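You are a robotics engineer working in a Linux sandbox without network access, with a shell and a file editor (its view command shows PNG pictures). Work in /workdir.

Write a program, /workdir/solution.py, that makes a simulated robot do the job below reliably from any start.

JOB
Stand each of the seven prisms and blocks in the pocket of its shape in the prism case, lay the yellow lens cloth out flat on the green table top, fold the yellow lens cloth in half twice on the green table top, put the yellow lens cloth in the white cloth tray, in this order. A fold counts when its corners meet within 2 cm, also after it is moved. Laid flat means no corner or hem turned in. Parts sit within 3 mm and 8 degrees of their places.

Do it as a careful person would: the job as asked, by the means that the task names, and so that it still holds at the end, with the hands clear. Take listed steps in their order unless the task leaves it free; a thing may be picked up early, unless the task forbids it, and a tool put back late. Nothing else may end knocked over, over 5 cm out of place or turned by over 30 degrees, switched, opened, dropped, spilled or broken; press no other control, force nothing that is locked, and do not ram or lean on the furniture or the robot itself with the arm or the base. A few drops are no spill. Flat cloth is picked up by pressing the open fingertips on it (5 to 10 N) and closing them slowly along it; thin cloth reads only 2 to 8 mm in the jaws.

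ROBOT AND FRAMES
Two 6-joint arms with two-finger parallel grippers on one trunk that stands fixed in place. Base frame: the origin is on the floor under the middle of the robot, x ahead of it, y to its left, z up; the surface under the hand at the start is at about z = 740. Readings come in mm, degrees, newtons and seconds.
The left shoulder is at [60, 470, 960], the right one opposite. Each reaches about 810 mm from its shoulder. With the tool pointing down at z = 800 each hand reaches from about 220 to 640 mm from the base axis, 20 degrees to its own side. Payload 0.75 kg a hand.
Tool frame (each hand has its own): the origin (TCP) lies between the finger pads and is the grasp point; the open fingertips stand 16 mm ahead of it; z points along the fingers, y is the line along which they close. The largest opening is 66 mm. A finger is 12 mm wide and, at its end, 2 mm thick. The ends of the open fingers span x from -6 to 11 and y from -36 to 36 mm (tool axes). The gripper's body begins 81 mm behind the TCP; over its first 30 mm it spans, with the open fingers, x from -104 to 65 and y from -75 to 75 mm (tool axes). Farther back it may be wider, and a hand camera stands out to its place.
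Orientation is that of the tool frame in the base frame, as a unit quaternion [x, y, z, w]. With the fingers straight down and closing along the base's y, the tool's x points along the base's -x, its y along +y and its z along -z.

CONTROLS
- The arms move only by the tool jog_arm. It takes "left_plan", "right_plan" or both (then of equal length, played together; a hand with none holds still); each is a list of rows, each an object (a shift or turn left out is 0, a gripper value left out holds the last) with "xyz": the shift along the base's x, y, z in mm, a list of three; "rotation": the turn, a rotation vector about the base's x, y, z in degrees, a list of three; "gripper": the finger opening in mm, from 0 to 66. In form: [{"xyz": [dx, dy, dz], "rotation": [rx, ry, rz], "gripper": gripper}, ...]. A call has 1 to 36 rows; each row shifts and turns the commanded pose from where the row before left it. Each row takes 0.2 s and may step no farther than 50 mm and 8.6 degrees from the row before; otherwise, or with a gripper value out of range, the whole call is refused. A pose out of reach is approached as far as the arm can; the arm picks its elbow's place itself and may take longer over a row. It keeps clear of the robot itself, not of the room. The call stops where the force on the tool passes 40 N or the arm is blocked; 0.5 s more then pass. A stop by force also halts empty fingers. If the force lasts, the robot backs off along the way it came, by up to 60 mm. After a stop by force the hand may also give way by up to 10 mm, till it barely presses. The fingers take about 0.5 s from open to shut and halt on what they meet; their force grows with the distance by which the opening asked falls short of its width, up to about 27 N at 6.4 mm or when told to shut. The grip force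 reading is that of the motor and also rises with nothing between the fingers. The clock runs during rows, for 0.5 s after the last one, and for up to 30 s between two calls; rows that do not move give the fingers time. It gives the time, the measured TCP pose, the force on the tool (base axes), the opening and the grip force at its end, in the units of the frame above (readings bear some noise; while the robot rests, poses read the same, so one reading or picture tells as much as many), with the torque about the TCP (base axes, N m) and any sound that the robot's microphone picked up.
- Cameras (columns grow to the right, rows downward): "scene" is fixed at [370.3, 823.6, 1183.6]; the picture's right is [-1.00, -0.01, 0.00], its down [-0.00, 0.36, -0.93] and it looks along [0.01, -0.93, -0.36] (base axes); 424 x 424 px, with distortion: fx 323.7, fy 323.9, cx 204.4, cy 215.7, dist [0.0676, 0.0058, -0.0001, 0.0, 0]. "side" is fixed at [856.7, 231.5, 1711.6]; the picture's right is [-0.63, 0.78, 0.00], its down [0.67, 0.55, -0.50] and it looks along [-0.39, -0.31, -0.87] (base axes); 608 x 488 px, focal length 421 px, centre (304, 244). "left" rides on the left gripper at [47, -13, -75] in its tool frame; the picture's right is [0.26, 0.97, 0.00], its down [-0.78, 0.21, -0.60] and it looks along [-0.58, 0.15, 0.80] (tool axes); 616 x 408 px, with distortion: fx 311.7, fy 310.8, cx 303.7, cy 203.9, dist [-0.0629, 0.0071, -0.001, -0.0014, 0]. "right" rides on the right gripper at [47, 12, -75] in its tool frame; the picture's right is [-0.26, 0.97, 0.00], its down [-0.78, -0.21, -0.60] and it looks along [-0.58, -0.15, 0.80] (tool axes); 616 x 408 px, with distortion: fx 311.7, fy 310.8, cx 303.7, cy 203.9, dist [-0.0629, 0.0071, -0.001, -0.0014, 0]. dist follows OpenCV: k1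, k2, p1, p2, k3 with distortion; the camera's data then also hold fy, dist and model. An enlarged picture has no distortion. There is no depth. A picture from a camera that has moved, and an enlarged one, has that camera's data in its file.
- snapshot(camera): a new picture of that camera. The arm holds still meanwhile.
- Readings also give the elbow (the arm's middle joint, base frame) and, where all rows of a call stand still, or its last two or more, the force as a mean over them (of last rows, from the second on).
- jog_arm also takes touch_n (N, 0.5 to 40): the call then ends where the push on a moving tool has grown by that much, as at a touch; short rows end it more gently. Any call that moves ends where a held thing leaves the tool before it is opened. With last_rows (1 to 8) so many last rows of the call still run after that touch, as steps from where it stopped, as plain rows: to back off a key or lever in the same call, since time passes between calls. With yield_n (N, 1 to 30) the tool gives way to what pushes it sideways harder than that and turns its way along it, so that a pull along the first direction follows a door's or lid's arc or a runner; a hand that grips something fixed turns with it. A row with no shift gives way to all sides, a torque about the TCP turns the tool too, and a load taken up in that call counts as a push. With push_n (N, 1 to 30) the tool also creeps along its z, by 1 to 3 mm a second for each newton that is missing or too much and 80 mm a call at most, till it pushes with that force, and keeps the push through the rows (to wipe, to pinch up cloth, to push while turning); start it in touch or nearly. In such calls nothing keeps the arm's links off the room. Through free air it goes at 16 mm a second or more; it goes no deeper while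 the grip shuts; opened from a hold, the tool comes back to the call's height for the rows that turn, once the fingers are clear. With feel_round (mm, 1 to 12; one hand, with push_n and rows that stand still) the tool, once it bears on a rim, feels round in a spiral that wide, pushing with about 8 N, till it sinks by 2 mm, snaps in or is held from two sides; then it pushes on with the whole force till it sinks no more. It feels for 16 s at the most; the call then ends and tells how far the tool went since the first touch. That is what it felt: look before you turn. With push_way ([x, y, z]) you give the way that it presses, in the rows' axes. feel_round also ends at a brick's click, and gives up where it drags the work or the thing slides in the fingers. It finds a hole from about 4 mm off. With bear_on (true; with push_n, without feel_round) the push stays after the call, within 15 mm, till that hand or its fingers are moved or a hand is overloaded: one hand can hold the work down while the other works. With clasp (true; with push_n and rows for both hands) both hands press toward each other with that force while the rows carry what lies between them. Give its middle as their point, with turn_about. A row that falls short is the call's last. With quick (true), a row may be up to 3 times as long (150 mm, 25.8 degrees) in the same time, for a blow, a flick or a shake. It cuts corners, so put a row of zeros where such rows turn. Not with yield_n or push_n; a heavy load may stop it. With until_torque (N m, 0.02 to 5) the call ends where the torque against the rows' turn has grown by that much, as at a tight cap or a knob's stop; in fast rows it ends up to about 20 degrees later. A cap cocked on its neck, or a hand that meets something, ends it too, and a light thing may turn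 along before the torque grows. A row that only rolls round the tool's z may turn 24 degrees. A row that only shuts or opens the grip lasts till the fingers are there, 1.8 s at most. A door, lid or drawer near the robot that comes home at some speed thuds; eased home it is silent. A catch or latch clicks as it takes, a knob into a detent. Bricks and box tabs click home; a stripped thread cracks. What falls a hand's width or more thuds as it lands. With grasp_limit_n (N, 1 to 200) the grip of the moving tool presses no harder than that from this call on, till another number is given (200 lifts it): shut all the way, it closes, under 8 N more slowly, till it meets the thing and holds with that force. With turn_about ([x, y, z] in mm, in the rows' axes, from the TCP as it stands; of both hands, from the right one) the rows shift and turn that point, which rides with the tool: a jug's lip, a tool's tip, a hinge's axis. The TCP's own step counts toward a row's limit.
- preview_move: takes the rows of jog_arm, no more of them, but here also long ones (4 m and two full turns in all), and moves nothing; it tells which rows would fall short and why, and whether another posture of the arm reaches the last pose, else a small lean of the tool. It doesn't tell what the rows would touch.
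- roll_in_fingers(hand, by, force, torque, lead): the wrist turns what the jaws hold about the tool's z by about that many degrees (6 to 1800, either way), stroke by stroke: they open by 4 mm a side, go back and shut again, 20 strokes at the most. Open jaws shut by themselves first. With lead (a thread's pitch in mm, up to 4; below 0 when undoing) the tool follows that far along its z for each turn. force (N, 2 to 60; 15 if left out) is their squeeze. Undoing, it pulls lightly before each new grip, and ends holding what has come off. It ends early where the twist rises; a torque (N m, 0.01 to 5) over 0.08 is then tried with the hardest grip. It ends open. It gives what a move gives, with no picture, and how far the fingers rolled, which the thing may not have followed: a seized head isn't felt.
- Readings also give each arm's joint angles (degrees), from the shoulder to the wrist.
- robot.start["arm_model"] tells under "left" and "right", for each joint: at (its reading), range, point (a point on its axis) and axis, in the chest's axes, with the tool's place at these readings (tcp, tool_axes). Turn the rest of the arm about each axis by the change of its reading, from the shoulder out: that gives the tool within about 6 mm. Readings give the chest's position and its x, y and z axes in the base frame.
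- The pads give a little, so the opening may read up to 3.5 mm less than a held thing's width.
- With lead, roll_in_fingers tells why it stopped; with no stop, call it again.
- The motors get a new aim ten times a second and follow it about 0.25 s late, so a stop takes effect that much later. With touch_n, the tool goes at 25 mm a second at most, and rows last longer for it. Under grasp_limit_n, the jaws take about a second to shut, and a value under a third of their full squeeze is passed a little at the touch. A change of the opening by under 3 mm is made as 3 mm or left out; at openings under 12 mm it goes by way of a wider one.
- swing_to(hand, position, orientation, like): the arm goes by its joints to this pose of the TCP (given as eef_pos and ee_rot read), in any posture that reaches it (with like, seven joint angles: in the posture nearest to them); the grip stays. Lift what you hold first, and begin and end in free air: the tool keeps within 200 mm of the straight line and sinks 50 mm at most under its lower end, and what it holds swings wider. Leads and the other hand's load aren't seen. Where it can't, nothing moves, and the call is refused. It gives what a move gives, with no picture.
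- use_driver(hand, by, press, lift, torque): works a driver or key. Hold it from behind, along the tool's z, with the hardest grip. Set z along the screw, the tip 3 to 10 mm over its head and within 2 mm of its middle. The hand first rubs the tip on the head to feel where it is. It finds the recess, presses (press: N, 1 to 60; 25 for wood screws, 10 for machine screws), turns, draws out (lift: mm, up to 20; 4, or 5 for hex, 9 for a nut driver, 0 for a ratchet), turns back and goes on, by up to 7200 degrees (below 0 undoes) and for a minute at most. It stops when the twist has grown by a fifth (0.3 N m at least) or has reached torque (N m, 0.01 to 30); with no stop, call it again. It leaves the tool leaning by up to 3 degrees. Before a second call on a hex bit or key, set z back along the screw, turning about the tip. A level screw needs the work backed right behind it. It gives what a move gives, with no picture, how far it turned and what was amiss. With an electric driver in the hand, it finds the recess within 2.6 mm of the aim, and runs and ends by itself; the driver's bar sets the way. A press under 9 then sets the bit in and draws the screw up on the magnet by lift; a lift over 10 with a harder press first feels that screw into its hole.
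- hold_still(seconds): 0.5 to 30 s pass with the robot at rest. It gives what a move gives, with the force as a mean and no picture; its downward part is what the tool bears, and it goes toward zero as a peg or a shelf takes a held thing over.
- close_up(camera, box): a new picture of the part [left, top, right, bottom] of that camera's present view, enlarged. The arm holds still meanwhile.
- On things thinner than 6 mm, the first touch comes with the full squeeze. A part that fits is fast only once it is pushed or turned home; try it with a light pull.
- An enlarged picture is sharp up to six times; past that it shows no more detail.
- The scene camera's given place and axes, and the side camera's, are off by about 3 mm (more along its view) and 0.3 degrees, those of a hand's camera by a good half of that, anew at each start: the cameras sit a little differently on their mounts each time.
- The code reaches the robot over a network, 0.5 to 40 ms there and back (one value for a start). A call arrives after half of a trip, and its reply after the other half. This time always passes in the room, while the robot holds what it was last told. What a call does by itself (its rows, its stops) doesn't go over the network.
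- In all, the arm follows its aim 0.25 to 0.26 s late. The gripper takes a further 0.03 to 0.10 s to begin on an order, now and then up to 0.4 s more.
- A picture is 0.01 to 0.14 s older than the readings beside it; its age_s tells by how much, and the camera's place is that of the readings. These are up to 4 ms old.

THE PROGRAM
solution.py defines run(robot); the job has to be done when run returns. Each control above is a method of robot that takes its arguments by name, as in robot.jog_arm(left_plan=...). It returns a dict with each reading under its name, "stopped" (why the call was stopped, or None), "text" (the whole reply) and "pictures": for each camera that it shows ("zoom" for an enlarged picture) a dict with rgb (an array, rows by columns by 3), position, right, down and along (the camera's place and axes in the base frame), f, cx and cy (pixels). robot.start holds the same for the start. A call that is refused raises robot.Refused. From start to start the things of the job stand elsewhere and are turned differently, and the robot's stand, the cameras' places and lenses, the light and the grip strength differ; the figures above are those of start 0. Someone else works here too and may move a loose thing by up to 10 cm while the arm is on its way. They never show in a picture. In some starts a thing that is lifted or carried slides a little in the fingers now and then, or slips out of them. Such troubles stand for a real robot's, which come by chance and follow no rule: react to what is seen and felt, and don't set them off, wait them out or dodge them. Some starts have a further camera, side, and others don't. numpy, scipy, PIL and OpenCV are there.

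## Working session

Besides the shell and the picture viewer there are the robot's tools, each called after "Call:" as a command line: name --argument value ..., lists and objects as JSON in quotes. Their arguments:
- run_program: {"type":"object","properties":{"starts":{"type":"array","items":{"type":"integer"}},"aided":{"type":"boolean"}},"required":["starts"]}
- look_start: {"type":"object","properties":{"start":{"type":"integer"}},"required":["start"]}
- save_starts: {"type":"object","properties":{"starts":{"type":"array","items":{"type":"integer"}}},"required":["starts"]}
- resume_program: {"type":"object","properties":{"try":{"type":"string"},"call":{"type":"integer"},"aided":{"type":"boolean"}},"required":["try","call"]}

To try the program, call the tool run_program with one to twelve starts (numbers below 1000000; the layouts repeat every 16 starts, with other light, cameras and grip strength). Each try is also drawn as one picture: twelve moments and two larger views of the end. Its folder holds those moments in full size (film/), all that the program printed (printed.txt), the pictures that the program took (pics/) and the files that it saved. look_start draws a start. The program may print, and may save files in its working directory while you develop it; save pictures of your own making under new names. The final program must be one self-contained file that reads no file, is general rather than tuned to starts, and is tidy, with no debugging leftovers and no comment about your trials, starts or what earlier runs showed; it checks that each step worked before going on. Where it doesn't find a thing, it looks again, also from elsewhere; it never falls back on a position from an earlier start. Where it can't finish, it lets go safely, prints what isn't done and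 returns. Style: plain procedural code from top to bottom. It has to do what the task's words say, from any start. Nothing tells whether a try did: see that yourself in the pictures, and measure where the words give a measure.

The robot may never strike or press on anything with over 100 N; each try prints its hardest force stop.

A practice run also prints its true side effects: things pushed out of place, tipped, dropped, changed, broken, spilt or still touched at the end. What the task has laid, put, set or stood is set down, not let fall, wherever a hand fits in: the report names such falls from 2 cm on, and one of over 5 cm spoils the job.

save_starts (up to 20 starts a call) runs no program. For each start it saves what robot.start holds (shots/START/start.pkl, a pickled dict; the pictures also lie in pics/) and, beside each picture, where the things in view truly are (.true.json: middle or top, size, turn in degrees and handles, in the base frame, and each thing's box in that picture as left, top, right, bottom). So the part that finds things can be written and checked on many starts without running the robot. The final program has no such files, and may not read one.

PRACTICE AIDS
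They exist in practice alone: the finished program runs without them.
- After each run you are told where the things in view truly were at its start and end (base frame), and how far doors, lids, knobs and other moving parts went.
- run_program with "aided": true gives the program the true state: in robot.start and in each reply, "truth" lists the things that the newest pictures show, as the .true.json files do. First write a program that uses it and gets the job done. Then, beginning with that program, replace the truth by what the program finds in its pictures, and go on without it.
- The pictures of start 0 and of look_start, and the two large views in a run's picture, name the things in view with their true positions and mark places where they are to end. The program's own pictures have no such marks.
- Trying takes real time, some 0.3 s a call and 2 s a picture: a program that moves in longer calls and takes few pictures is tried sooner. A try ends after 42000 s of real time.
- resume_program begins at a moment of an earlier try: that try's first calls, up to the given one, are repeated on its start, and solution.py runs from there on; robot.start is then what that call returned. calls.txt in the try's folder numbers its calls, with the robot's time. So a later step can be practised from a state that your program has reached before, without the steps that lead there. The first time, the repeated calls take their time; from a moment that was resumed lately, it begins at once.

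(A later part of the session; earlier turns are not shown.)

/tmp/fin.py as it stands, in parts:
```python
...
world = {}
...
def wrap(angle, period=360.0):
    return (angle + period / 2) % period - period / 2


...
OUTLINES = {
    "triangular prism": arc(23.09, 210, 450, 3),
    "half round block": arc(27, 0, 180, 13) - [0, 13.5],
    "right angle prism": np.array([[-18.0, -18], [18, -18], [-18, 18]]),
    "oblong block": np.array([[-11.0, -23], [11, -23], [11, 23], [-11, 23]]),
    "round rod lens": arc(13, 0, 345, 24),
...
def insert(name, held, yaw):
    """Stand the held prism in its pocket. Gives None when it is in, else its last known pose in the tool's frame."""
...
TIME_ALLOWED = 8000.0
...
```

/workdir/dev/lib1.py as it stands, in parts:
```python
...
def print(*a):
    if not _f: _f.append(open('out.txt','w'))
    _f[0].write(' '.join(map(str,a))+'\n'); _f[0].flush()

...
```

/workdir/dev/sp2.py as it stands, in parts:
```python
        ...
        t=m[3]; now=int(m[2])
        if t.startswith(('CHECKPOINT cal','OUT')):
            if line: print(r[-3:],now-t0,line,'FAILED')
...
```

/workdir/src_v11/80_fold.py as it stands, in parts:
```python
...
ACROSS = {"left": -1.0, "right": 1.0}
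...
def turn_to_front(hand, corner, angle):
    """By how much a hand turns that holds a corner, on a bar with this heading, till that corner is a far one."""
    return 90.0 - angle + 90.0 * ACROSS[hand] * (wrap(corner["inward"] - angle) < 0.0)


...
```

Call:
run_program --starts '[103,105,106,108,109,110,96,97,98,99,100,101]' --aided true

```text
start 103: the program ran to its end; ended at 2125 s after 1179 calls; force stops 0; side effects: optics tray was pushed out of place; picture: runs/113_start103/film.png
truly, at the start (base frame, mm): prism case middle [563.0, 272.0, 749.0], turned 98.0 degrees; triangular prism middle [318.0, 314.0, 761.0], turned -59.0 degrees; half round block middle [296.0, 469.0, 761.0], turned -92.0 degrees; right angle prism middle [358.0, 486.0, 761.0], turned -74.0 degrees; oblong block middle [300.0, 374.0, 761.0], turned -44.0 degrees; round rod lens middle [384.0, 281.0, 761.0], turned 101.0 degrees; splitter cube middle [359.0, 429.0, 761.0], turned -64.0 degrees; trapezoid prism middle [365.0, 367.0, 761.0], turned -96.0 degrees; yellow lens cloth middle [584.0, -218.0, 763.0], its own corners [[542.0, -127.0, 741.0], [592.0, -215.0, 740.0], [653.0, -335.0, 741.0], [535.0, -246.0, 741.0]], 20% lying open; green table top top [635.0, 350.0, 740.0], turned -90.0 degrees; white cloth tray inside top [376.0, -202.0, 743.0], turned -100.0 degrees; white cloth tray middle [376.0, -202.0, 752.0], turned -100.0 degrees; black pad middle [332.0, 398.0, 743.0], turned -84.0 degrees
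truly, at the end (base frame, mm): prism case middle [567.0, 270.0, 749.0], turned 97.0 degrees; triangular prism middle [550.0, 183.0, 762.0], turned -23.0 degrees; half round block middle [531.0, 260.0, 762.0], turned 97.0 degrees; right angle prism middle [521.0, 350.0, 762.0], turned 97.0 degrees; oblong block middle [616.0, 181.0, 762.0], turned 97.0 degrees; round rod lens middle [606.0, 235.0, 762.0], turned 31.0 degrees; splitter cube middle [599.0, 291.0, 762.0], turned 7.0 degrees; trapezoid prism middle [590.0, 358.0, 762.0], turned 98.0 degrees; yellow lens cloth middle [443.0, -61.0, 746.0], its own corners [[313.0, -11.0, 747.0], [323.0, -174.0, 741.0], [567.0, -182.0, 748.0], [570.0, 13.0, 748.0]], 54% lying open; green table top top [635.0, 350.0, 740.0], turned -90.0 degrees; white cloth tray inside top [360.0, -504.0, 743.0], turned -100.0 degrees; white cloth tray middle [360.0, -504.0, 752.0], turned -100.0 degrees; black pad middle [332.0, 398.0, 743.0], turned -84.0 degrees
EXC ck']>LIMIT+100 and world.get('phase')=='spread': raise RuntimeError('time')
                                                                              ^^^^^^^^^^^^^^^^^^^^^^^^^^
RuntimeError: time

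start 105: the program ran to its end; ended at 2131 s after 1246 calls; force stops 0; side effects: optics tray was pushed out of place; picture: runs/113_start105/film.png
truly, at the start (base frame, mm): prism case middle [569.0, 392.0, 749.0], turned -59.0 degrees; triangular prism middle [315.0, 281.0, 761.0], turned 114.0 degrees; half round block middle [309.0, 476.0, 761.0], turned -99.0 degrees; right angle prism middle [373.0, 485.0, 761.0], turned -81.0 degrees; oblong block middle [304.0, 396.0, 761.0], turned -11.0 degrees; round rod lens middle [386.0, 278.0, 761.0], turned 14.0 degrees; splitter cube middle [367.0, 428.0, 761.0], turned -71.0 degrees; trapezoid prism middle [366.0, 366.0, 761.0], turned -103.0 degrees; yellow lens cloth middle [656.0, -263.0, 757.0], its own corners [[602.0, -205.0, 741.0], [672.0, -231.0, 741.0], [726.0, -388.0, 741.0], [670.0, -214.0, 746.0]], 20% lying open; green table top top [635.0, 350.0, 740.0], turned -90.0 degrees; white cloth tray inside top [387.0, -147.0, 743.0], turned -72.0 degrees; white cloth tray middle [387.0, -147.0, 752.0], turned -72.0 degrees; black pad middle [337.0, 400.0, 743.0], turned -91.0 degrees
truly, at the end (base frame, mm): prism case middle [580.0, 386.0, 749.0], turned -53.0 degrees; triangular prism middle [554.0, 470.0, 762.0], turned -173.0 degrees; half round block middle [608.0, 412.0, 762.0], turned -53.0 degrees; right angle prism middle [660.0, 338.0, 762.0], turned -53.0 degrees; oblong block middle [495.0, 440.0, 762.0], turned -54.0 degrees; round rod lens middle [529.0, 397.0, 762.0], turned 36.0 degrees; splitter cube middle [563.0, 352.0, 762.0], turned -144.0 degrees; trapezoid prism middle [603.0, 297.0, 762.0], turned -54.0 degrees; yellow lens cloth middle [551.0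, 2.0, 746.0], its own corners [[467.0, 28.0, 741.0], [597.0, -169.0, 741.0], [422.0, 1.0, 752.0], [549.0, 159.0, 745.0]], 44% lying open; green table top top [635.0, 350.0, 740.0], turned -90.0 degrees; white cloth tray inside top [430.0, -438.0, 743.0], turned -67.0 degrees; black pad middle [337.0, 400.0, 743.0], turned -91.0 degrees; white cloth tray middle [430.0, -438.0, 752.0], turned -67.0 degrees
EXC ck']>LIMIT+100 and world.get('phase')=='spread': raise RuntimeError('time')
                                                                              ^^^^^^^^^^^^^^^^^^^^^^^^^^
RuntimeError: time

start 106: the program ran to its end; ended at 2139 s after 1218 calls; force stops 0; side effects: optics tray was pushed out of place; picture: runs/113_start106/film.png
truly, at the start (base frame, mm): prism case middle [564.0, 441.0, 749.0], turned -11.0 degrees; triangular prism middle [309.0, 318.0, 761.0], turned -66.0 degrees; half round block middle [307.0, 475.0, 761.0], turned -99.0 degrees; right angle prism middle [371.0, 484.0, 761.0], turned -81.0 degrees; oblong block middle [302.0, 396.0, 761.0], turned -11.0 degrees; round rod lens middle [354.0, 380.0, 761.0], turned -103.0 degrees; splitter cube middle [364.0, 427.0, 761.0], turned -71.0 degrees; trapezoid prism middle [489.0, 299.0, 755.0], turned -176.0 degrees; yellow lens cloth middle [583.0, -275.0, 758.0], its own corners [[530.0, -202.0, 741.0], [605.0, -255.0, 740.0], [648.0, -397.0, 741.0], [555.0, -252.0, 778.0]], 20% lying open; green table top top [635.0, 350.0, 740.0], turned -90.0 degrees; white cloth tray inside top [370.0, -211.0, 743.0], turned -83.0 degrees; black pad middle [334.0, 400.0, 743.0], turned -91.0 degrees; white cloth tray middle [370.0, -211.0, 752.0], turned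 -83.0 degrees
truly, at the end (base frame, mm): prism case middle [567.0, 443.0, 749.0], turned -11.0 degrees; triangular prism middle [488.0, 497.0, 762.0], turned -12.0 degrees; half round block middle [570.0, 480.0, 762.0], turned -12.0 degrees; right angle prism middle [659.0, 460.0, 762.0], turned -11.0 degrees; oblong block middle [468.0, 426.0, 762.0], turned -12.0 degrees; round rod lens middle [521.0, 417.0, 762.0], turned -94.0 degrees; splitter cube middle [577.0, 405.0, 762.0], turned -11.0 degrees; trapezoid prism middle [644.0, 391.0, 762.0], turned -11.0 degrees; yellow lens cloth middle [442.0, -12.0, 743.0], its own corners [[298.0, -161.0, 746.0], [312.0, 120.0, 752.0], [579.0, 130.0, 762.0], [573.0, -137.0, 752.0]], 91% lying open; green table top top [635.0, 350.0, 740.0], turned -90.0 degrees; white cloth tray inside top [382.0, -412.0, 743.0], turned -83.0 degrees; black pad middle [334.0, 400.0, 743.0], turned -91.0 degrees; white cloth tray middle [382.0, -412.0, 752.0], turned -83.0 degrees
EXC ck']>LIMIT+100 and world.get('phase')=='spread': raise RuntimeError('time')
                                                                              ^^^^^^^^^^^^^^^^^^^^^^^^^^
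RuntimeError: time

start 108: the program ran to its end; ended at 2186 s after 1186 calls; force stops 0; side effects: optics tray was pushed out of place; picture: runs/113_start108/film.png
truly, at the start (base frame, mm): prism case middle [587.0, 369.0, 749.0], turned -179.0 degrees; triangular prism middle [310.0, 313.0, 761.0], turned -63.0 degrees; half round block middle [300.0, 470.0, 761.0], turned -96.0 degrees; right angle prism middle [359.0, 538.0, 758.0], turned 113.0 degrees; oblong block middle [295.0, 407.0, 761.0], turned -81.0 degrees; round rod lens middle [365.0, 305.0, 761.0], turned -88.0 degrees; splitter cube middle [360.0, 425.0, 761.0], turned -68.0 degrees; trapezoid prism middle [361.0, 363.0, 761.0], turned -100.0 degrees; yellow lens cloth middle [609.0, -305.0, 758.0], its own corners [[552.0, -225.0, 741.0], [629.0, -269.0, 741.0], [699.0, -425.0, 741.0], [553.0, -307.0, 763.0]], 22% lying open; green table top top [635.0, 350.0, 740.0], turned -90.0 degrees; white cloth tray inside top [359.0, -247.0, 743.0], turned -84.0 degrees; black pad middle [331.0, 396.0, 743.0], turned -88.0 degrees; white cloth tray middle [359.0, -247.0, 752.0], turned -84.0 degrees
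truly, at the end (base frame, mm): prism case middle [589.0, 369.0, 749.0], turned -180.0 degrees; triangular prism middle [673.0, 340.0, 762.0], turned 60.0 degrees; half round block middle [596.0, 331.0, 762.0], turned -179.0 degrees; right angle prism middle [504.0, 332.0, 762.0], turned -180.0 degrees; oblong block middle [684.0, 406.0, 762.0], turned -180.0 degrees; round rod lens middle [628.0, 403.0, 762.0], turned -73.0 degrees; splitter cube middle [573.0, 403.0, 762.0], turned 0.0 degrees; trapezoid prism middle [505.0, 403.0, 762.0], turned -180.0 degrees; yellow lens cloth middle [537.0, 20.0, 753.0], its own corners [[471.0, -63.0, 741.0], [590.0, -100.0, 752.0], [531.0, 116.0, 765.0], [481.0, 64.0, 741.0]], 21% lying open; green table top top [635.0, 350.0, 740.0], turned -90.0 degrees; white cloth tray inside top [371.0, -419.0, 743.0], turned -84.0 degrees; white cloth tray middle [371.0, -419.0, 752.0], turned -84.0 degrees; black pad middle [331.0, 396.0, 743.0], turned -88.0 degrees
EXC ck']>LIMIT+100 and world.get('phase')=='spread': raise RuntimeError('time')
                                                                              ^^^^^^^^^^^^^^^^^^^^^^^^^^
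RuntimeError: time

start 109: the program ran to its end; ended at 2159 s after 1239 calls; force stops 0; side effects: optics tray was pushed out of place; picture: runs/113_start109/film.png
truly, at the start (base frame, mm): prism case middle [589.0, 407.0, 749.0], turned 28.0 degrees; triangular prism middle [302.0, 316.0, 761.0], turned -66.0 degrees; half round block middle [298.0, 473.0, 761.0], turned -99.0 degrees; right angle prism middle [359.0, 509.0, 761.0], turned -39.0 degrees; oblong block middle [294.0, 393.0, 761.0], turned -11.0 degrees; round rod lens middle [385.0, 257.0, 758.0], turned -56.0 degrees; splitter cube middle [365.0, 435.0, 761.0], turned -95.0 degrees; trapezoid prism middle [375.0, 337.0, 761.0], turned -167.0 degrees; yellow lens cloth middle [611.0, -298.0, 755.0], its own corners [[575.0, -217.0, 741.0], [640.0, -278.0, 741.0], [683.0, -424.0, 741.0], [572.0, -355.0, 741.0]], 22% lying open; green table top top [635.0, 350.0, 740.0], turned -90.0 degrees; white cloth tray inside top [368.0, -220.0, 743.0], turned -85.0 degrees; black pad middle [326.0, 398.0, 743.0], turned -91.0 degrees; white cloth tray middle [368.0, -220.0, 752.0], turned -85.0 degrees
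truly, at the end (base frame, mm): prism case middle [589.0, 406.0, 749.0], turned 28.0 degrees; triangular prism middle [502.0, 393.0, 762.0], turned -92.0 degrees; half round block middle [569.0, 437.0, 762.0], turned 28.0 degrees; right angle prism middle [650.0, 479.0, 762.0], turned 28.0 degrees; oblong block middle [525.0, 330.0, 762.0], turned 28.0 degrees; round rod lens middle [571.0, 357.0, 762.0], turned -29.0 degrees; splitter cube middle [622.0, 384.0, 762.0], turned -62.0 degrees; trapezoid prism middle [682.0, 417.0, 762.0], turned 28.0 degrees; yellow lens cloth middle [416.0, -178.0, 747.0], its own corners [[322.0, -111.0, 741.0], [545.0, -201.0, 758.0], [372.0, -125.0, 748.0], [244.0, -252.0, 741.0]], 49% lying open; green table top top [635.0, 350.0, 740.0], turned -90.0 degrees; white cloth tray inside top [379.0, -420.0, 743.0], turned -84.0 degrees; white cloth tray middle [379.0, -420.0, 752.0], turned -84.0 degrees; black pad middle [326.0, 398.0, 743.0], turned -91.0 degrees
EXC ck']>LIMIT+100 and world.get('phase')=='spread': raise RuntimeError('time')
                                                                              ^^^^^^^^^^^^^^^^^^^^^^^^^^
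RuntimeError: time

start 110: the program ran to its end; ended at 2156 s after 1187 calls; force stops 2, the hardest at 40 N; side effects: optics tray was pushed out of place; picture: runs/113_start110/film.png
truly, at the start (base frame, mm): prism case middle [533.0, 256.0, 749.0], turned -65.0 degrees; triangular prism middle [250.0, 103.0, 749.0], turned 161.0 degrees; half round block middle [281.0, 357.0, 761.0], turned -74.0 degrees; right angle prism middle [346.0, 351.0, 761.0], turned -27.0 degrees; oblong block middle [253.0, 245.0, 761.0], turned -10.0 degrees; round rod lens middle [319.0, 104.0, 755.0], turned -153.0 degrees; splitter cube middle [361.0, 260.0, 758.0], turned -177.0 degrees; trapezoid prism middle [332.0, 203.0, 761.0], turned 172.0 degrees; yellow lens cloth middle [538.0, -396.0, 760.0], its own corners [[531.0, -311.0, 741.0], [566.0, -400.0, 744.0], [564.0, -526.0, 741.0], [509.0, -399.0, 760.0]], 19% lying open; green table top top [585.0, 200.0, 740.0], turned -90.0 degrees; white cloth tray inside top [339.0, -387.0, 743.0], turned -101.0 degrees; black pad middle [285.0, 250.0, 743.0], turned -90.0 degrees; white cloth tray middle [339.0, -387.0, 752.0], turned -101.0 degrees
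truly, at the end (base frame, mm): prism case middle [536.0, 256.0, 749.0], turned -65.0 degrees; triangular prism middle [524.0, 353.0, 762.0], turned -125.0 degrees; half round block middle [568.0, 276.0, 762.0], turned -65.0 degrees; right angle prism middle [604.0, 192.0, 762.0], turned -66.0 degrees; oblong block middle [465.0, 326.0, 762.0], turned 115.0 degrees; round rod lens middle [489.0, 278.0, 762.0], turned -138.0 degrees; splitter cube middle [513.0, 226.0, 762.0], turned 115.0 degrees; trapezoid prism middle [541.0, 164.0, 762.0], turned -66.0 degrees; yellow lens cloth middle [487.0, -139.0, 749.0], its own corners [[527.0, 0.0, 753.0], [550.0, -218.0, 743.0], [445.0, -225.0, 741.0], [353.0, -75.0, 749.0]], 51% lying open; green table top top [585.0, 200.0, 740.0], turned -90.0 degrees; white cloth tray inside top [348.0, -535.0, 743.0], turned -101.0 degrees; white cloth tray middle [348.0, -535.0, 752.0], turned -101.0 degrees; black pad middle [287.0, 247.0, 743.0], turned -90.0 degrees; blue t-shirt middle [537.0, 772.0, 784.0], its own corners (two of the hem, then the upper outer ends) [[443.0, 764.0, 743.0], [548.0, 791.0, 742.0], [457.0, 643.0, 752.0], [468.0, 832.0, 741.0]], the middle of its top edge [648.0, 740.0, 745.0], 12% lying open
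EXC ck']>LIMIT+100 and world.get('phase')=='spread': raise RuntimeError('time')
                                                                              ^^^^^^^^^^^^^^^^^^^^^^^^^^
RuntimeError: time

start 96: the program ran to its end; ended at 1798 s after 994 calls; force stops 0; side effects: none; picture: runs/113_start96/film.png
truly, at the start (base frame, mm): prism case middle [592.0, 110.0, 749.0], turned -123.0 degrees; triangular prism middle [319.0, 67.0, 759.0], turned 80.0 degrees; half round block middle [307.0, 275.0, 761.0], turned -98.0 degrees; right angle prism middle [370.0, 285.0, 761.0], turned -80.0 degrees; oblong block middle [303.0, 195.0, 761.0], turned -10.0 degrees; round rod lens middle [398.0, 50.0, 753.0], turned 7.0 degrees; splitter cube middle [365.0, 228.0, 761.0], turned -70.0 degrees; trapezoid prism middle [421.0, 179.0, 755.0], turned -93.0 degrees; yellow lens cloth middle [595.0, -417.0, 765.0], its own corners [[605.0, -320.0, 741.0], [604.0, -425.0, 740.0], [601.0, -554.0, 741.0], [546.0, -415.0, 761.0]], 20% lying open; green table top top [635.0, 150.0, 740.0], turned -90.0 degrees; white cloth tray inside top [376.0, -453.0, 743.0], turned -86.0 degrees; black pad middle [335.0, 200.0, 743.0], turned -90.0 degrees; white cloth tray middle [376.0, -453.0, 752.0], turned -86.0 degrees
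truly, at the end (base frame, mm): prism case middle [596.0, 113.0, 749.0], turned -124.0 degrees; triangular prism middle [678.0, 164.0, 762.0], turned -124.0 degrees; half round block middle [631.0, 95.0, 762.0], turned -125.0 degrees; right angle prism middle [576.0, 20.0, 762.0], turned -124.0 degrees; oblong block middle [620.0, 210.0, 762.0], turned -124.0 degrees; round rod lens middle [591.0, 164.0, 762.0], turned 69.0 degrees; splitter cube middle [559.0, 117.0, 762.0], turned 146.0 degrees; trapezoid prism middle [521.0, 61.0, 762.0], turned -124.0 degrees; yellow lens cloth middle [420.0, -174.0, 744.0], its own corners [[324.0, -1.0, 741.0], [259.0, -280.0, 751.0], [532.0, -297.0, 741.0], [555.0, -82.0, 761.0]], 88% lying open; green table top top [635.0, 150.0, 740.0], turned -90.0 degrees; white cloth tray inside top [381.0, -451.0, 743.0], turned -86.0 degrees; white cloth tray middle [381.0, -451.0, 752.0], turned -86.0 degrees; black pad middle [335.0, 200.0, 743.0], turned -90.0 degrees; blue t-shirt middle [587.0, 722.0, 784.0], its own corners (two of the hem, then the upper outer ends) [[493.0, 714.0, 743.0], [598.0, 741.0, 742.0], [507.0, 593.0, 752.0], [518.0, 782.0, 741.0]], the middle of its top edge [698.0, 690.0, 745.0], 12% lying open
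Not done: laying the cloth out flat
Not done: folding the cloth twice with its corners meeting
Not done: putting the cloth in the tray

start 97: the program ran to its end; ended at 2122 s after 1158 calls; force stops 1, the hardest at 40 N; side effects: optics tray was pushed out of place; picture: runs/113_start97/film.png
truly, at the start (base frame, mm): prism case middle [589.0, 359.0, 749.0], turned -54.0 degrees; triangular prism middle [312.0, 317.0, 761.0], turned -65.0 degrees; half round block middle [307.0, 475.0, 761.0], turned -98.0 degrees; right angle prism middle [387.0, 527.0, 761.0], turned 12.0 degrees; oblong block middle [303.0, 395.0, 761.0], turned -10.0 degrees; round rod lens middle [398.0, 250.0, 755.0], turned 97.0 degrees; splitter cube middle [365.0, 428.0, 761.0], turned -70.0 degrees; trapezoid prism middle [383.0, 337.0, 761.0], turned 130.0 degrees; yellow lens cloth middle [562.0, -253.0, 755.0], its own corners [[566.0, -176.0, 741.0], [595.0, -231.0, 742.0], [619.0, -382.0, 741.0], [512.0, -257.0, 745.0]], 23% lying open; green table top top [635.0, 350.0, 740.0], turned -90.0 degrees; white cloth tray inside top [383.0, -244.0, 743.0], turned -106.0 degrees; black pad middle [335.0, 400.0, 743.0], turned -90.0 degrees; white cloth tray middle [383.0, -244.0, 752.0], turned -106.0 degrees
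truly, at the end (base frame, mm): prism case middle [593.0, 367.0, 749.0], turned -56.0 degrees; triangular prism middle [576.0, 462.0, 762.0], turned -56.0 degrees; half round block middle [621.0, 392.0, 762.0], turned -56.0 degrees; right angle prism middle [671.0, 316.0, 762.0], turned -55.0 degrees; oblong block middle [511.0, 425.0, 762.0], turned 124.0 degrees; round rod lens middle [543.0, 381.0, 762.0], turned 122.0 degrees; splitter cube middle [575.0, 334.0, 762.0], turned -146.0 degrees; trapezoid prism middle [613.0, 278.0, 762.0], turned -56.0 degrees; yellow lens cloth middle [419.0, 4.0, 742.0], its own corners [[552.0, 162.0, 747.0], [278.0, 126.0, 741.0], [280.0, -152.0, 743.0], [569.0, -128.0, 743.0]], 98% lying open; green table top top [635.0, 350.0, 740.0], turned -90.0 degrees; white cloth tray inside top [357.0, -429.0, 743.0], turned -108.0 degrees; white cloth tray middle [357.0, -429.0, 752.0], turned -108.0 degrees; black pad middle [335.0, 399.0, 743.0], turned -90.0 degrees
EXC ck']>LIMIT+100 and world.get('phase')=='spread': raise RuntimeError('time')
                                                                              ^^^^^^^^^^^^^^^^^^^^^^^^^^
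RuntimeError: time

start 98: the program ran to its end; ended at 2144 s after 1153 calls; force stops 0; side effects: optics tray was pushed out of place; picture: runs/113_start98/film.png
truly, at the start (base frame, mm): prism case middle [595.0, 148.0, 749.0], turned 59.0 degrees; triangular prism middle [310.0, 96.0, 761.0], turned 166.0 degrees; half round block middle [312.0, 303.0, 761.0], turned 87.0 degrees; right angle prism middle [392.0, 304.0, 761.0], turned 145.0 degrees; oblong block middle [308.0, 196.0, 761.0], turned -10.0 degrees; round rod lens middle [400.0, 104.0, 761.0], turned -106.0 degrees; splitter cube middle [359.0, 234.0, 761.0], turned 96.0 degrees; trapezoid prism middle [388.0, 161.0, 761.0], turned 113.0 degrees; yellow lens cloth middle [555.0, -416.0, 763.0], its own corners [[519.0, -325.0, 741.0], [560.0, -422.0, 740.0], [642.0, -512.0, 741.0], [488.0, -449.0, 762.0]], 21% lying open; green table top top [635.0, 150.0, 740.0], turned -90.0 degrees; white cloth tray inside top [369.0, -392.0, 743.0], turned -79.0 degrees; black pad middle [340.0, 201.0, 743.0], turned -90.0 degrees; white cloth tray middle [369.0, -392.0, 752.0], turned -79.0 degrees
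truly, at the end (base frame, mm): prism case middle [602.0, 151.0, 749.0], turned 58.0 degrees; triangular prism middle [528.0, 86.0, 762.0], turned 178.0 degrees; half round block middle [568.0, 165.0, 762.0], turned 58.0 degrees; right angle prism middle [617.0, 242.0, 762.0], turned 58.0 degrees; oblong block middle [584.0, 51.0, 762.0], turned -122.0 degrees; round rod lens middle [610.0, 99.0, 762.0], turned -141.0 degrees; splitter cube middle [640.0, 147.0, 762.0], turned -32.0 degrees; trapezoid prism middle [676.0, 204.0, 762.0], turned 58.0 degrees; yellow lens cloth middle [396.0, -148.0, 741.0], its own corners [[251.0, -290.0, 741.0], [253.0, -2.0, 746.0], [536.0, -1.0, 748.0], [543.0, -294.0, 743.0]], 98% lying open; green table top top [635.0, 150.0, 740.0], turned -90.0 degrees; white cloth tray inside top [388.0, -576.0, 743.0], turned -79.0 degrees; white cloth tray middle [388.0, -576.0, 752.0], turned -79.0 degrees; black pad middle [346.0, 188.0, 743.0], turned -89.0 degrees; blue t-shirt middle [587.0, 722.0, 784.0], its own corners (two of the hem, then the upper outer ends) [[493.0, 714.0, 743.0], [598.0, 741.0, 742.0], [507.0, 593.0, 752.0], [518.0, 782.0, 741.0]], the middle of its top edge [698.0, 690.0, 745.0], 12% lying open
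EXC ck']>LIMIT+100 and world.get('phase')=='spread': raise RuntimeError('time')
                                                                              ^^^^^^^^^^^^^^^^^^^^^^^^^^
RuntimeError: time

start 99: the program ran to its end; ended at 1963 s after 1073 calls; force stops 0; side effects: none; picture: runs/113_start99/film.png
truly, at the start (base frame, mm): prism case middle [592.0, 361.0, 749.0], turned 171.0 degrees; triangular prism middle [308.0, 332.0, 761.0], turned -164.0 degrees; half round block middle [306.0, 475.0, 761.0], turned -98.0 degrees; right angle prism middle [383.0, 513.0, 761.0], turned -52.0 degrees; oblong block middle [303.0, 395.0, 761.0], turned -10.0 degrees; round rod lens middle [385.0, 339.0, 761.0], turned 2.0 degrees; splitter cube middle [365.0, 428.0, 761.0], turned -70.0 degrees; trapezoid prism middle [410.0, 398.0, 757.0], turned -96.0 degrees; yellow lens cloth middle [576.0, -270.0, 758.0], its own corners [[520.0, -188.0, 741.0], [578.0, -225.0, 741.0], [643.0, -383.0, 741.0], [527.0, -318.0, 741.0]], 24% lying open; green table top top [635.0, 350.0, 740.0], turned -90.0 degrees; white cloth tray inside top [384.0, -163.0, 743.0], turned -104.0 degrees; black pad middle [335.0, 400.0, 743.0], turned -90.0 degrees; white cloth tray middle [384.0, -163.0, 752.0], turned -104.0 degrees
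truly, at the end (base frame, mm): prism case middle [598.0, 361.0, 749.0], turned 170.0 degrees; triangular prism middle [685.0, 316.0, 762.0], turned -70.0 degrees; half round block middle [598.0, 323.0, 762.0], turned 171.0 degrees; right angle prism middle [507.0, 338.0, 762.0], turned 170.0 degrees; oblong block middle [697.0, 380.0, 762.0], turned 170.0 degrees; round rod lens middle [644.0, 387.0, 762.0], turned 15.0 degrees; splitter cube middle [587.0, 397.0, 762.0], turned -100.0 degrees; trapezoid prism middle [522.0, 409.0, 762.0], turned 170.0 degrees; yellow lens cloth middle [531.0, 3.0, 746.0], its own corners [[608.0, 119.0, 755.0], [514.0, -49.0, 756.0], [435.0, -11.0, 741.0], [416.0, 115.0, 749.0]], 57% lying open; green table top top [635.0, 350.0, 740.0], turned -90.0 degrees; white cloth tray inside top [402.0, -161.0, 743.0], turned -105.0 degrees; black pad middle [335.0, 400.0, 743.0], turned -90.0 degrees; white cloth tray middle [402.0, -161.0, 752.0], turned -105.0 degrees
Not done: laying the cloth out flat
Not done: folding the cloth twice with its corners meeting
Not done: putting the cloth in the tray

start 100: the program ran to its end; ended at 2128 s after 1154 calls; force stops 0; side effects: none; picture: runs/113_start100/film.png
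truly, at the start (base frame, mm): prism case middle [584.0, 200.0, 749.0], turned -50.0 degrees; triangular prism middle [313.0, 132.0, 761.0], turned -165.0 degrees; half round block middle [294.0, 276.0, 761.0], turned -88.0 degrees; right angle prism middle [357.0, 328.0, 761.0], turned -38.0 degrees; oblong block middle [303.0, 211.0, 761.0], turned -8.0 degrees; round rod lens middle [381.0, 122.0, 761.0], turned -80.0 degrees; splitter cube middle [359.0, 240.0, 761.0], turned -60.0 degrees; trapezoid prism middle [370.0, 178.0, 761.0], turned -92.0 degrees; yellow lens cloth middle [596.0, -466.0, 757.0], its own corners [[605.0, -364.0, 743.0], [602.0, -464.0, 741.0], [629.0, -601.0, 741.0], [539.0, -517.0, 753.0]], 22% lying open; green table top top [635.0, 150.0, 740.0], turned -90.0 degrees; white cloth tray inside top [385.0, -420.0, 743.0], turned -83.0 degrees; white cloth tray middle [385.0, -420.0, 752.0], turned -83.0 degrees; black pad middle [334.0, 207.0, 743.0], turned -80.0 degrees
truly, at the end (base frame, mm): prism case middle [590.0, 199.0, 749.0], turned -50.0 degrees; triangular prism middle [561.0, 281.0, 762.0], turned -170.0 degrees; half round block middle [615.0, 226.0, 762.0], turned -50.0 degrees; right angle prism middle [673.0, 154.0, 762.0], turned -50.0 degrees; oblong block middle [503.0, 248.0, 762.0], turned 129.0 degrees; round rod lens middle [539.0, 207.0, 762.0], turned -61.0 degrees; splitter cube middle [576.0, 164.0, 762.0], turned -141.0 degrees; trapezoid prism middle [618.0, 112.0, 762.0], turned -51.0 degrees; yellow lens cloth middle [528.0, -89.0, 748.0], its own corners [[517.0, 49.0, 761.0], [415.0, -83.0, 741.0], [571.0, -286.0, 758.0], [494.0, -54.0, 747.0]], 39% lying open; green table top top [635.0,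 150.0, 740.0], turned -90.0 degrees; white cloth tray inside top [384.0, -411.0, 743.0], turned -84.0 degrees; white cloth tray middle [384.0, -411.0, 752.0], turned -84.0 degrees; black pad middle [334.0, 207.0, 743.0], turned -80.0 degrees; blue t-shirt middle [587.0, 722.0, 784.0], its own corners (two of the hem, then the upper outer ends) [[493.0, 714.0, 743.0], [598.0, 741.0, 742.0], [507.0, 593.0, 752.0], [518.0, 782.0, 741.0]], the middle of its top edge [698.0, 690.0, 745.0], 12% lying open
Not done: laying the cloth out flat
Not done: folding the cloth twice with its corners meeting
Not done: putting the cloth in the tray

start 101: the program ran to its end; ended at 2121 s after 1241 calls; force stops 3, the hardest at 40 N; side effects: optics tray was pushed out of place; picture: runs/113_start101/film.png
truly, at the start (base frame, mm): prism case middle [575.0, 342.0, 749.0], turned 96.0 degrees; triangular prism middle [302.0, 299.0, 761.0], turned -60.0 degrees; half round block middle [307.0, 475.0, 761.0], turned -98.0 degrees; right angle prism middle [348.0, 543.0, 758.0], turned 105.0 degrees; oblong block middle [300.0, 366.0, 761.0], turned -161.0 degrees; round rod lens middle [375.0, 251.0, 753.0], turned -180.0 degrees; splitter cube middle [413.0, 430.0, 758.0], turned -81.0 degrees; trapezoid prism middle [366.0, 344.0, 761.0], turned -5.0 degrees; yellow lens cloth middle [595.0, -212.0, 760.0], its own corners [[570.0, -127.0, 741.0], [598.0, -208.0, 740.0], [661.0, -331.0, 741.0], [571.0, -242.0, 765.0]], 19% lying open; green table top top [635.0, 350.0, 740.0], turned -90.0 degrees; white cloth tray inside top [394.0, -195.0, 743.0], turned -98.0 degrees; white cloth tray middle [394.0, -195.0, 752.0], turned -98.0 degrees;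 black pad middle [335.0, 400.0, 743.0], turned -90.0 degrees
truly, at the end (base frame, mm): prism case middle [569.0, 345.0, 749.0], turned 98.0 degrees; triangular prism middle [553.0, 257.0, 762.0], turned -22.0 degrees; half round block middle [533.0, 334.0, 762.0], turned 98.0 degrees; right angle prism middle [521.0, 425.0, 762.0], turned 99.0 degrees; oblong block middle [619.0, 256.0, 762.0], turned 98.0 degrees; round rod lens middle [609.0, 310.0, 762.0], turned 98.0 degrees; splitter cube middle [601.0, 366.0, 762.0], turned -82.0 degrees; trapezoid prism middle [591.0, 434.0, 762.0], turned 98.0 degrees; yellow lens cloth middle [473.0, -2.0, 745.0], its own corners [[584.0, -142.0, 766.0], [380.0, -103.0, 747.0], [352.0, 156.0, 744.0], [561.0, 112.0, 747.0]], 69% lying open; green table top top [635.0, 350.0, 740.0], turned -90.0 degrees; white cloth tray inside top [380.0, -435.0, 743.0], turned -99.0 degrees; white cloth tray middle [380.0, -435.0, 752.0], turned -99.0 degrees; black pad middle [335.0, 400.0, 743.0], turned -90.0 degrees
EXC ck']>LIMIT+100 and world.get('phase')=='spread': raise RuntimeError('time')
                                                                              ^^^^^^^^^^^^^^^^^^^^^^^^^^
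RuntimeError: time
```

```bash
cd /workdir; for d in runs/113_*; do echo "== $d"; grep -E "CHECKPOINT (ready|prisms|flat)|OUT|SPREAD|ACCEPTED|verdict False" $d/out.txt | sed -E 's/^\[[0-9]+ //; s/CHECKPOINT //; s/SPREAD //; s/ +/ /g' | cut -c1-70 | tr '\n' ';'; echo; done
```

```text
== runs/113_start100
69s] ready 41;349s] prisms 282;1256s] OUT 0;2104s] OUT 0;
== runs/113_start101
59s] ready 37;520s] prisms 407;1388s] OUT 0;
== runs/113_start103
80s] ready 43;419s] prisms 323;1354s] OUT 0;
== runs/113_start105
61s] ready 37;432s] prisms 365;1292s] OUT 0;
== runs/113_start106
66s] ready 37;377s] prisms 306;1337s] OUT 0;
== runs/113_start108
61s] ready 37;425s] prisms 320;1408s] OUT 0;
== runs/113_start109
64s] ready 37;615s] prisms 441;821s] flat 539;967s] strip 40 tips 3 est [10.] true 13/4;969s] strip 5 tips 4 est [11.] true 13/4;972s] strip 40 tips 5 est [14.] true 23/22;974s] strip 5 tips 5 est [20.] true 23/22;974s] OUT 1;1326s] flat 792;1469s] strip 40 tips 4 est [7.] true 7/7;1471s] strip 5 tips 4 est [6.] true 7/7;1474s] strip 40 tips 3 est [5.] true 4/4;1476s] strip 5 tips 3 est [5.] true 4/4;1571s] packet 40 tips 5 est [17.] true 15/9;1574s] packet 5 tips 4 est [12.] true 15/9;1627s] tray 40 tips 4 est [21.] true 10/6;1629s] tray 5 tips 4 est [13.] true 10/6;1629s] OUT 1;
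== runs/113_start110
78s] ready 42;376s] prisms 285;1117s] OUT 0;1488s] flat 833;1647s] strip 40 tips 5 est [33.] true 27/26;1649s] strip 5 tips 4 est [23.] true 27/26;1649s] OUT 1;
== runs/113_start96
70s] ready 41;504s] prisms 372;900s] flat 555;920s] OUT 1;1772s] OUT 0;
== runs/113_start97
60s] ready 37;459s] prisms 341;1186s] OUT 0;
== runs/113_start98
74s] ready 41;329s] prisms 250;1347s] OUT 0;
== runs/113_start99
60s] ready 37;337s] prisms 259;841s] flat 494;985s] strip 40 tips 4 est [28.] true 11/8;988s] strip 5 tips 3 est [8.] true 11/8;988s] OUT 1;1934s] OUT 0;
```

```bash
cd /workdir && sed -n '/CHECKPOINT cal/,$p' runs/113_start106/out.txt | head -70 | cut -c1-230; diff src_v10/80_fold.py src/80_fold.py; diff src_v10/85_spread.py src/85_spread.py
```

```text
[319 405s] CHECKPOINT cal 319
[321 408s] SEE area 0.15 [ 49. 242.  34. 237.] 25.06 ([[530, -202, 741], [605, -255, 740], [648, -397, 741], [555, -252, 778]], 0.2, 802.0)
[321 408s] CHECKPOINT w0 321
[321 408s] CHOSE {'right': ([662.0, -402.0], 4)}
[323 411s]  inspect {'r': ([662.0, -402.0], [662.0, -402.0], 45, 15, 3)}
[328 419s] PINCH r 1 9 off -15 lean 15 ang 95 r 605 k2 d14 z0 open 0.00 touch [22. -7.] pin [13. -6.]
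[332 423s]  inspect {'r': ([662.0, -402.0], [665.0, -401.0], 45, 15, 3)}
[337 432s] PINCH r 1 14 off -15 lean 15 ang 95 r 609 k2 d8 z0 open 4.10 touch [31. -8.] pin [18. -9.]
[337 432s] pinch () -> True open 66.0 4.1
[344 454s] SEE area 0.24 [ 54. 297.  49. 290.] 38.82 ([[338, 95, 741], [487, -6, 740], [561, -133, 748], [519, 9, 741]], 0.28, 780.0)
[344 454s] CHECKPOINT w1 344
[344 454s] CHOSE {'left': ([431.0, 83.0], 50), 'right': ([527.0, -144.0], 3)}
[347 459s]  inspect {'l': ([431.0, 83.0], [434.0, 88.0], -17, 15, 1), 'r': ([527.0, -144.0], [517.0, -152.0], -47, 15, 2)}
[352 467s] PINCH l 1 9 off 0 lean 15 ang 182 r 535 k0 d96 z0 open 1.90 touch [26.  4.] pin [25. 13.]
[352 467s] PINCH r 1 9 off 0 lean 15 ang 83 r 556 k2 d47 z7 open 2.40 touch [25. -3.] pin [26. -4.]
[352 467s] pinch () -> True open 1.9 2.4
[366 488s]   near 187.00
[367 495s] lay_down () -> True open 1.9 2.2
[372 502s] SEE area 0.36 [ 76. 333.  16. 311.] 66.58 ([[473, 167, 741], [429, 75, 746], [569, -160, 748], [522, 18, 741]], 0.41, 769.0)
[372 502s] CHECKPOINT w2 372
[372 502s] CHOSE {'left': ([431.0, 66.0], 8), 'right': ([572.0, -174.0], 5)}
[375 506s]  inspect {'l': ([431.0, 66.0], [433.0, 68.0], 46, 15, 5), 'r': ([572.0, -174.0], [568.0, -166.0], 16, 15, 0)}
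[380 514s] PINCH l 1 9 off -15 lean 15 ang 108 r 548 k1 d7 z5 open 1.40 touch [26. -1.] pin [27. -2.]
[380 514s] PINCH r 1 9 off 0 lean 15 ang 74 r 592 k2 d6 z7 open 2.20 touch [25. -4.] pin [23. -6.]
[380 514s] pinch () -> True open 1.4 2.2
[388 529s]   near 187.00
[389 536s] lay_down () -> True open 1.2 2.2
[394 547s] SEE area 0.54 [230. 275. 102. 264.] 25.86 ([[325, 69, 741], [545, 136, 757], [560, -123, 741], [480, -172, 741]], 0.58, 771.0)
[394 547s] CHECKPOINT w3 394
[394 547s] CHOSE {'left': ([332.0, 63.0], 4), 'right': ([479.0, -171.0], 5)}
[397 551s]  inspect {'l': ([332.0, 63.0], [331.0, 66.0], 45, 0, 6), 'r': ([479.0, -171.0], [472.0, -177.0], -17, 15, 4)}
[402 559s] PINCH l 1 9 off -15 lean 0 ang 97 r 486 k0 d6 z0 open 1.20 touch [27. -5.] pin [30. -9.]
[402 559s] PINCH r 1 9 off -14 lean 15 ang 95 r 505 k3 d9 z0 open 1.90 touch [26. -8.] pin [ 22. -10.]
[406 564s]  inspect {'l': ([331.0, 66.0], [333.0, 56.0], 45, 0, 6)}
[411 572s] PINCH l 1 14 off -15 lean 0 ang 97 r 495 k0 d6 z0 open 1.90 touch [34. -6.] pin [38. -9.]
[411 572s] pinch () -> True open 1.9 1.9
[415 582s]   near 187.00
[416 589s] lay_down () -> True open 1.9 1.9
[421 595s] SEE area 0.67 [240. 275. 225. 233.] 27.09 ([[574, 129, 746], [334, 134, 759], [353, -141, 755], [553, -109, 744]], 0.72, 776.0)
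[421 595s] CHECKPOINT w4 421
[421 595s] CHOSE {'left': ([566.0, 117.0], 6), 'right': ([315.0, 19.0], 9)}
[424 601s]  inspect {'l': ([566.0, 117.0], [573.0, 125.0], -31, 15, 0), 'r': ([315.0, 19.0], [312.0, 20.0], -75, 0, 19)}
[428 608s] PINCH l 1 9 off 0 lean 15 ang 86 r 617 k0 d3 z5 open 1.70 touch [24.  6.] pin [17.  8.]
[428 608s] PINCH r 1 9 off 15 lean 0 ang 175 r 550 k1 d116 z18 open 1.70 touch [26.  4.] pin [21.  6.]
[428 608s] pinch () -> True open 1.7 1.7
[437 624s]   near 187.00
[438 631s] lay_down () -> True open 1.7 1.7
[443 642s] SEE area 0.49 [206. 195. 161. 294.] 18.84 ([[544, 163, 747], [480, -82, 774], [448, -82, 755], [353, 62, 741]], 0.52, 774.0)
[443 642s] CHECKPOINT w5 443
[443 642s] CHOSE {'left': ([359.0, 59.0], 7), 'right': ([572.0, -145.0], 3)}
[446 646s]  inspect {'l': ([359.0, 59.0], [359.0, 60.0], 47, 0, 9), 'r': ([572.0, -145.0], [572.0, -133.0], 23, 15, 0)}
[451 654s] PINCH l 1 9 off -15 lean 0 ang 104 r 507 k3 d6 z0 open 1.90 touch [26. -3.] pin [26. -5.]
[451 654s] PINCH r 1 9 off 0 lean 15 ang 89 r 612 k1 d105 z33 open 2.60 touch [25. -4.] pin [20. -6.]
[451 654s] pinch () -> True open 1.9 2.6
[464 674s]   near 187.00
[465 681s] lay_down () -> True open 1.9 2.2
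[470 692s] SEE area 0.39 [241.  73. 258. 247.] 36.42 ([[745, 18, 745], [482, -32, 746], [667, -15, 757], [533, 165, 741]], 0.44, 775.0)
[470 692s] CHECKPOINT w6 470
[470 692s] CHOSE {'left': ([536.0, 167.0], 4), 'right': ([544.0, -108.0], 9)}
[473 696s]  inspect {'l': ([536.0, 167.0], [541.0, 165.0], 48, 15, 5), 'r': ([544.0, -108.0], [545.0, -109.0], 16, 15, 0)}
[478 704s] PINCH l 1 9 off -30 lean 15 ang 82 r 569 k3 d7 z0 open 1.90 touch [25. -6.] pin [26. -7.]
[478 704s] PINCH r 1 9 off 0 lean 15 ang 159 r 604 k1 d99 z5 open 1.90 touch [25. -3.] pin [22. -6.]
[478 704s] pinch () -> True open 1.9 1.9
[491 723s]   near 187.00
[492 723s] STOPPED jog_arm stopped in row 5 (left hand): the held thing left the tool; the commanded pose is now the measured one
[492 725s]   near 200.00
[492 725s]   near 215.00
[492 725s]   near 245.00
[492 725s]   near 290.00
[492 725s] lay_down () -> False open 0.0 1.9
10a11
> TOP_PINCH = 2
259a261,265
> def turn_to_front(hand, corner, angle):
>     """By how much a hand turns that holds a corner, on a bar with this heading, till that corner is a far one."""
>     return 90.0 - angle + 90.0 * ACROSS[hand] * (wrap(corner["inward"] - angle) < 0.0)
> 
> 
265c271,273
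<         world[hand]["to bar"] = world[hand]["stance"]["yaw"] - angle
---
>         way, outward = world[hand]["stance"], heading(end - [0.0, ACROSS[hand] * length / 2, 0.0] - world[hand]["shoulder"])
>         off = wrap(way["yaw"] + turn_to_front(hand, way["corner"], angle) - outward)
>         world[hand]["to bar"] = outward + np.clip(off, -60.0, 60.0) - 90.0
5,6c5,7
< # The record of a lay: the spots that were held, the way in which the cloth trails from them, and spots missed since.
< NO_LAY = {"held": [], "out": None, "missed": []}
---
> # The record of a lay: the spots that were held, the way in which the cloth trails from them, spots missed since and,
> # of a folded cloth, the open corners.
> NO_LAY = {"held": [], "out": None, "missed": [], "open": []}
54c55
<         outward = heading(end - world[hand]["shoulder"]) - 90.0 + heading(line)
---
>         outward = heading(end - world[hand]["shoulder"]) - turn_to_front(hand, corner, heading(line))
61c62,63
<     corners, spent, best = likely_corners(outline, last), [spot for spot, _ in last["held"]], (110.0, None)
---
>     corners = last["open"] or likely_corners(outline, last)
>     spent, best = [spot for spot, _ in last["held"]], (110.0, None)
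82,83c84,85
<     if not pinch(chosen):
<         return dict(last, missed=last["missed"] + [way["corner"]["at"] for way in chosen.values()])
---
>     if not pinch(chosen, TOP_PINCH if last["open"] else 0):
>         return dict(last, open=[], missed=last["missed"] + [way["corner"]["at"] for way in chosen.values()])
91c93
<     return NO_LAY if out is None else {"held": held, "out": out, "missed": []}
---
>     return NO_LAY if out is None else dict(NO_LAY, held=held, out=out)
107c109
<     last, slack = NO_LAY, 0.0
---
>     last, slack = dict(NO_LAY, open=world.pop("open corners", [])), 0.0
```

```bash
cd /workdir && cat > dev/nf.py <<'E'
import re,glob,sys,ast,numpy as np,collections
for pat in sys.argv[1:]:
  R=collections.defaultdict(list)
  for d in sorted(sum((glob.glob('runs/%s_*'%p) for p in pat.split(',')),[])):
    P={}; laid=None; area=None
    for l in open(d+'/out.txt'):
        if 'CHOSE' in l: P={}; laid=None; a0=area; C0=C
        m=re.search(r'PINCH (\w) 1 (\d+) off (\S+) .* k(\d) d(\d+)',l)
        if m: P[m[1]]=(int(m[4]),int(m[5]),int(m[3]))
        if 'lay_down' in l: laid='True' in l
        m=re.search(r'SEE area (\S+) .*?(\(\[\[.*)',l)
        if m:
            area=float(m[1]); C=np.array(ast.literal_eval(m[2])[0])
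            if laid is not None and len(P)==2:
                n=sum(p[1]<25 for p in P.values()); adj=(P['l'][0]-P['r'][0])%2==1
                if n==2 and adj:
                    a,b=C0[P['l'][0]],C0[P['r'][0]]; o=C0.mean(0)-(a+b)/2; near=np.cross(a-b,o)[2]<0
                    R['near' if near else 'far'].append(area if laid else -1)
                else: R['other'].append(area if laid else -1)
            laid=None
  print(pat)
  for k,v in R.items():
    v=np.array(v); print('  ',k,len(v),'fail',(v<0).sum(),'quartiles',np.percentile(v[v>0],[10,25,50,75,90]).round(2),'>0.87: %.2f'%(v>0.87).mean())
E
python3 dev/nf.py 109,112 113
```

```text
109,112
   other 100 fail 11 quartiles [0.32 0.43 0.56 0.7  0.81] >0.87: 0.01
   far 17 fail 2 quartiles [0.78 0.84 0.88 0.9  0.92] >0.87: 0.53
   near 52 fail 2 quartiles [0.71 0.79 0.83 0.9  0.92] >0.87: 0.31
113
   other 228 fail 24 quartiles [0.25 0.32 0.43 0.54 0.64] >0.87: 0.00
   near 97 fail 10 quartiles [0.49 0.58 0.66 0.73 0.79] >0.87: 0.01
   far 16 fail 1 quartiles [0.48 0.68 0.81 0.88 0.93] >0.87: 0.25
```

```bash
cd /workdir && python3 - <<'E'
import sys; sys.path.insert(0,'dev'); from ed import F
F('src/80_fold.py').set('turn_to_front','''def turn_to_front(hand, corner, angle):
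    """By how much a hand turns that holds a corner, on a bar with this heading, till that corner is a far one. A cloth
    that lies beyond the bar gets turned over on the way."""
    slant = ACROSS[hand] * wrap(corner["inward"] - angle + 90.0)
    return 90.0 - angle - ACROSS[hand] * min(2.0 * slant, 90.0) * (0.0 < slant < 90.0)
''')
E
cat > dev/e87.py <<'E'
LIMIT=750; TIME_ALLOWED=LIMIT-150
def stand_prisms():
    for n in OUTLINES:
        if n in TRUTH: world['loose'][n]=(np.array(TRUTH[n]['centre']),np.eye(3))
    return True
E
dev/mk.sh dev/cj.py dev/e86.py dev/e87.py; cat dev/pv.py dev/tt3.py dev/tt4.py dev/tips2.py | cut -c1-220
```

```text
# collect all peek views into one pickle
import glob,pickle,sys,numpy as np
out=[]
for r in sorted(sum((glob.glob('/workdir/runs/%s*'%p) for p in sys.argv[1:]),[])):
    try: L=pickle.load(open(r+'/log.pkl','rb'))
    except Exception: continue
    for v in L['views']:
        if v.get('peek'):
            T=np.array(v['truth']['yellow lens cloth']['own_corners']); out.append(dict(v,truth=None,T=T[np.linalg.norm(T[:,:2]-v['peek'][4]['at'],axis=1)<90],run=r.split('/')[-1]))
pickle.dump(out,open('/workdir/dev/peeks.pkl','wb'))
from collections import Counter
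print(Counter((v['run'][:3],v['peek'][0],v['peek'][2],v['peek'][3]) for v in out))
# tt3.py cols w 'filter'
exec(open('/workdir/dev/off.py').read()); exec(open('/workdir/dev/tips2.py').read())
ims=[]; dm=lambda P:pdist(P).max(initial=0)
for v in pickle.load(open('/workdir/dev/peeks.pkl','rb')):
    tag,k,off,tilt,c,quad=v['peek']; tag=tag[5:]; run=v['run']; n=int(run.split('t')[-1]); T=v['T']
    if not eval(sys.argv[3]): continue
    d=dec(v); tips,rgb,step,line,cells=layer_tips(d,c); im=np.ascontiguousarray(rgb.clip(0,255).astype(np.uint8))
    sl=unit(T.mean(0)-d['pose'][0]); fl=lambda P:np.cross(P,sl)
    for x,y in enumerate(line):
        if x%3==0: im[y,x]=(0,255,255)
    for y,x in cells: cv2.circle(im,(int(x),int(y)),5,(0,0,255),1)
    for p in apply(inverse(frame_of(c)),on_plane(d,project(d,T),744.)): cv2.circle(im,(int((p[1]+40)*4),int((p[0]+25)*4)),2,(255,0,0),-1)
    cv2.putText(im,'%d %s %d T%d/%d p%d E%d'%(n,tag[:2],off,dm(T),dm(T[:,:2]),dm(fl(T)),dm(fl(tips))),(5,20),0,0.6,(255,0,0),2); ims.append(im[:300])
show(ims,int(sys.argv[1]),int(sys.argv[2]))
exec(open('/workdir/dev/off.py').read()); exec(open('/workdir/dev/tips2.py').read()); exec(sys.argv[2] if len(sys.argv)>2 else '')
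dm=lambda P:pdist(P).max(initial=0); G={}
for v in pickle.load(open('/workdir/dev/peeks.pkl','rb')):
    tag,k,off,tilt,c,quad=v['peek']; tag=tag[5:]; run=v['run']; n=int(run.split('t')[-1]); T=v['T']
    if not eval(sys.argv[1]): continue
    d=dec(v); tips=layer_tips(d,c)[0]; sl=unit(T.mean(0)-d['pose'][0])
    G.setdefault((n,tag,k,round(c['at'][0])),[round(dm(T)),round(dm(T[:,:2])),{}])[2]['top' if tilt<10 else off]=round(dm(np.cross(tips,sl)))
for k,g in sorted(G.items(),key=lambda x:x[1][0]): print(*k[:3],g[0],g[1],'max',max(g[2].values()),g[2])
def innermost_line(strength):
    """The row in each column of a line of strong cells that runs right across a picture, as far down as one does."""
    gain = strength * np.linspace(1.0, 4.0, len(strength))[:, None]
    totals = [gain[:, 0]]
    for column in gain.T[1:]:
        totals.append(column + ndimage.grey_dilation(totals[-1], structure=BEND))
    rows = [totals.pop().argmax()]
    for total in totals[::-1]:
        near = np.clip(rows[-1] + np.arange(-4, 5), 0, len(total) - 1)
        rows.append(near[(total[near] + BEND).argmax()])
    return np.array(rows[::-1])
BEND=-0.03*np.arange(-4,5)**2
def layer_tips(view, corner):
    grid = apply(frame_of(corner), grid_on((-30, -40), (65, 40), 0.25, 4.0)).transpose(1,0,2)
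    pixels = project(view, grid)
    r, _, b = np.log(np.moveaxis(sample(view["rgb"], pixels), -1, 0) + 20.0)
    tint, rough, seen = cv2.GaussianBlur(r - b, (0, 0), 1.2), sample(cloth_mask(view), pixels) > 0.5, inside(view, pixels, 12.0)
    cloth = largest_patch((tint > (np.median(tint[rough]) + np.median(tint[seen & ~rough])) / 2) | rough & (r > np.median(r[rough])))
    step = ndimage.gaussian_filter(np.where(cloth | rough, r, 3.5), 1.6, order=(1, 0)).clip(0)
    step = np.minimum(ndimage.white_tophat(step, (17, 1)) / STEP, 1.0)*seen
    line = innermost_line(step**2)
    top = ndimage.uniform_filter1d(line.astype(float), 5).argmin()
    rim = np.where(cloth.any(axis=0), cloth.argmax(axis=0), len(cloth) - 1)
    cells=[(line[top],top)]
    for slope in (-SL,SL):
        cells+=[(rim[x],x) for x in find_peaks(slope*np.arange(len(rim))-rim,prominence=PROM)[0] if rim[x]<rim.min()+100 and seen[rim[x],x]]
    cells=np.array(cells)
    return grid[tuple(cells.T)], sample(view['rgb'],pixels), step, line, cells
from scipy.signal import find_peaks
STEP=0.012
SL=0.3
PROM=2
```

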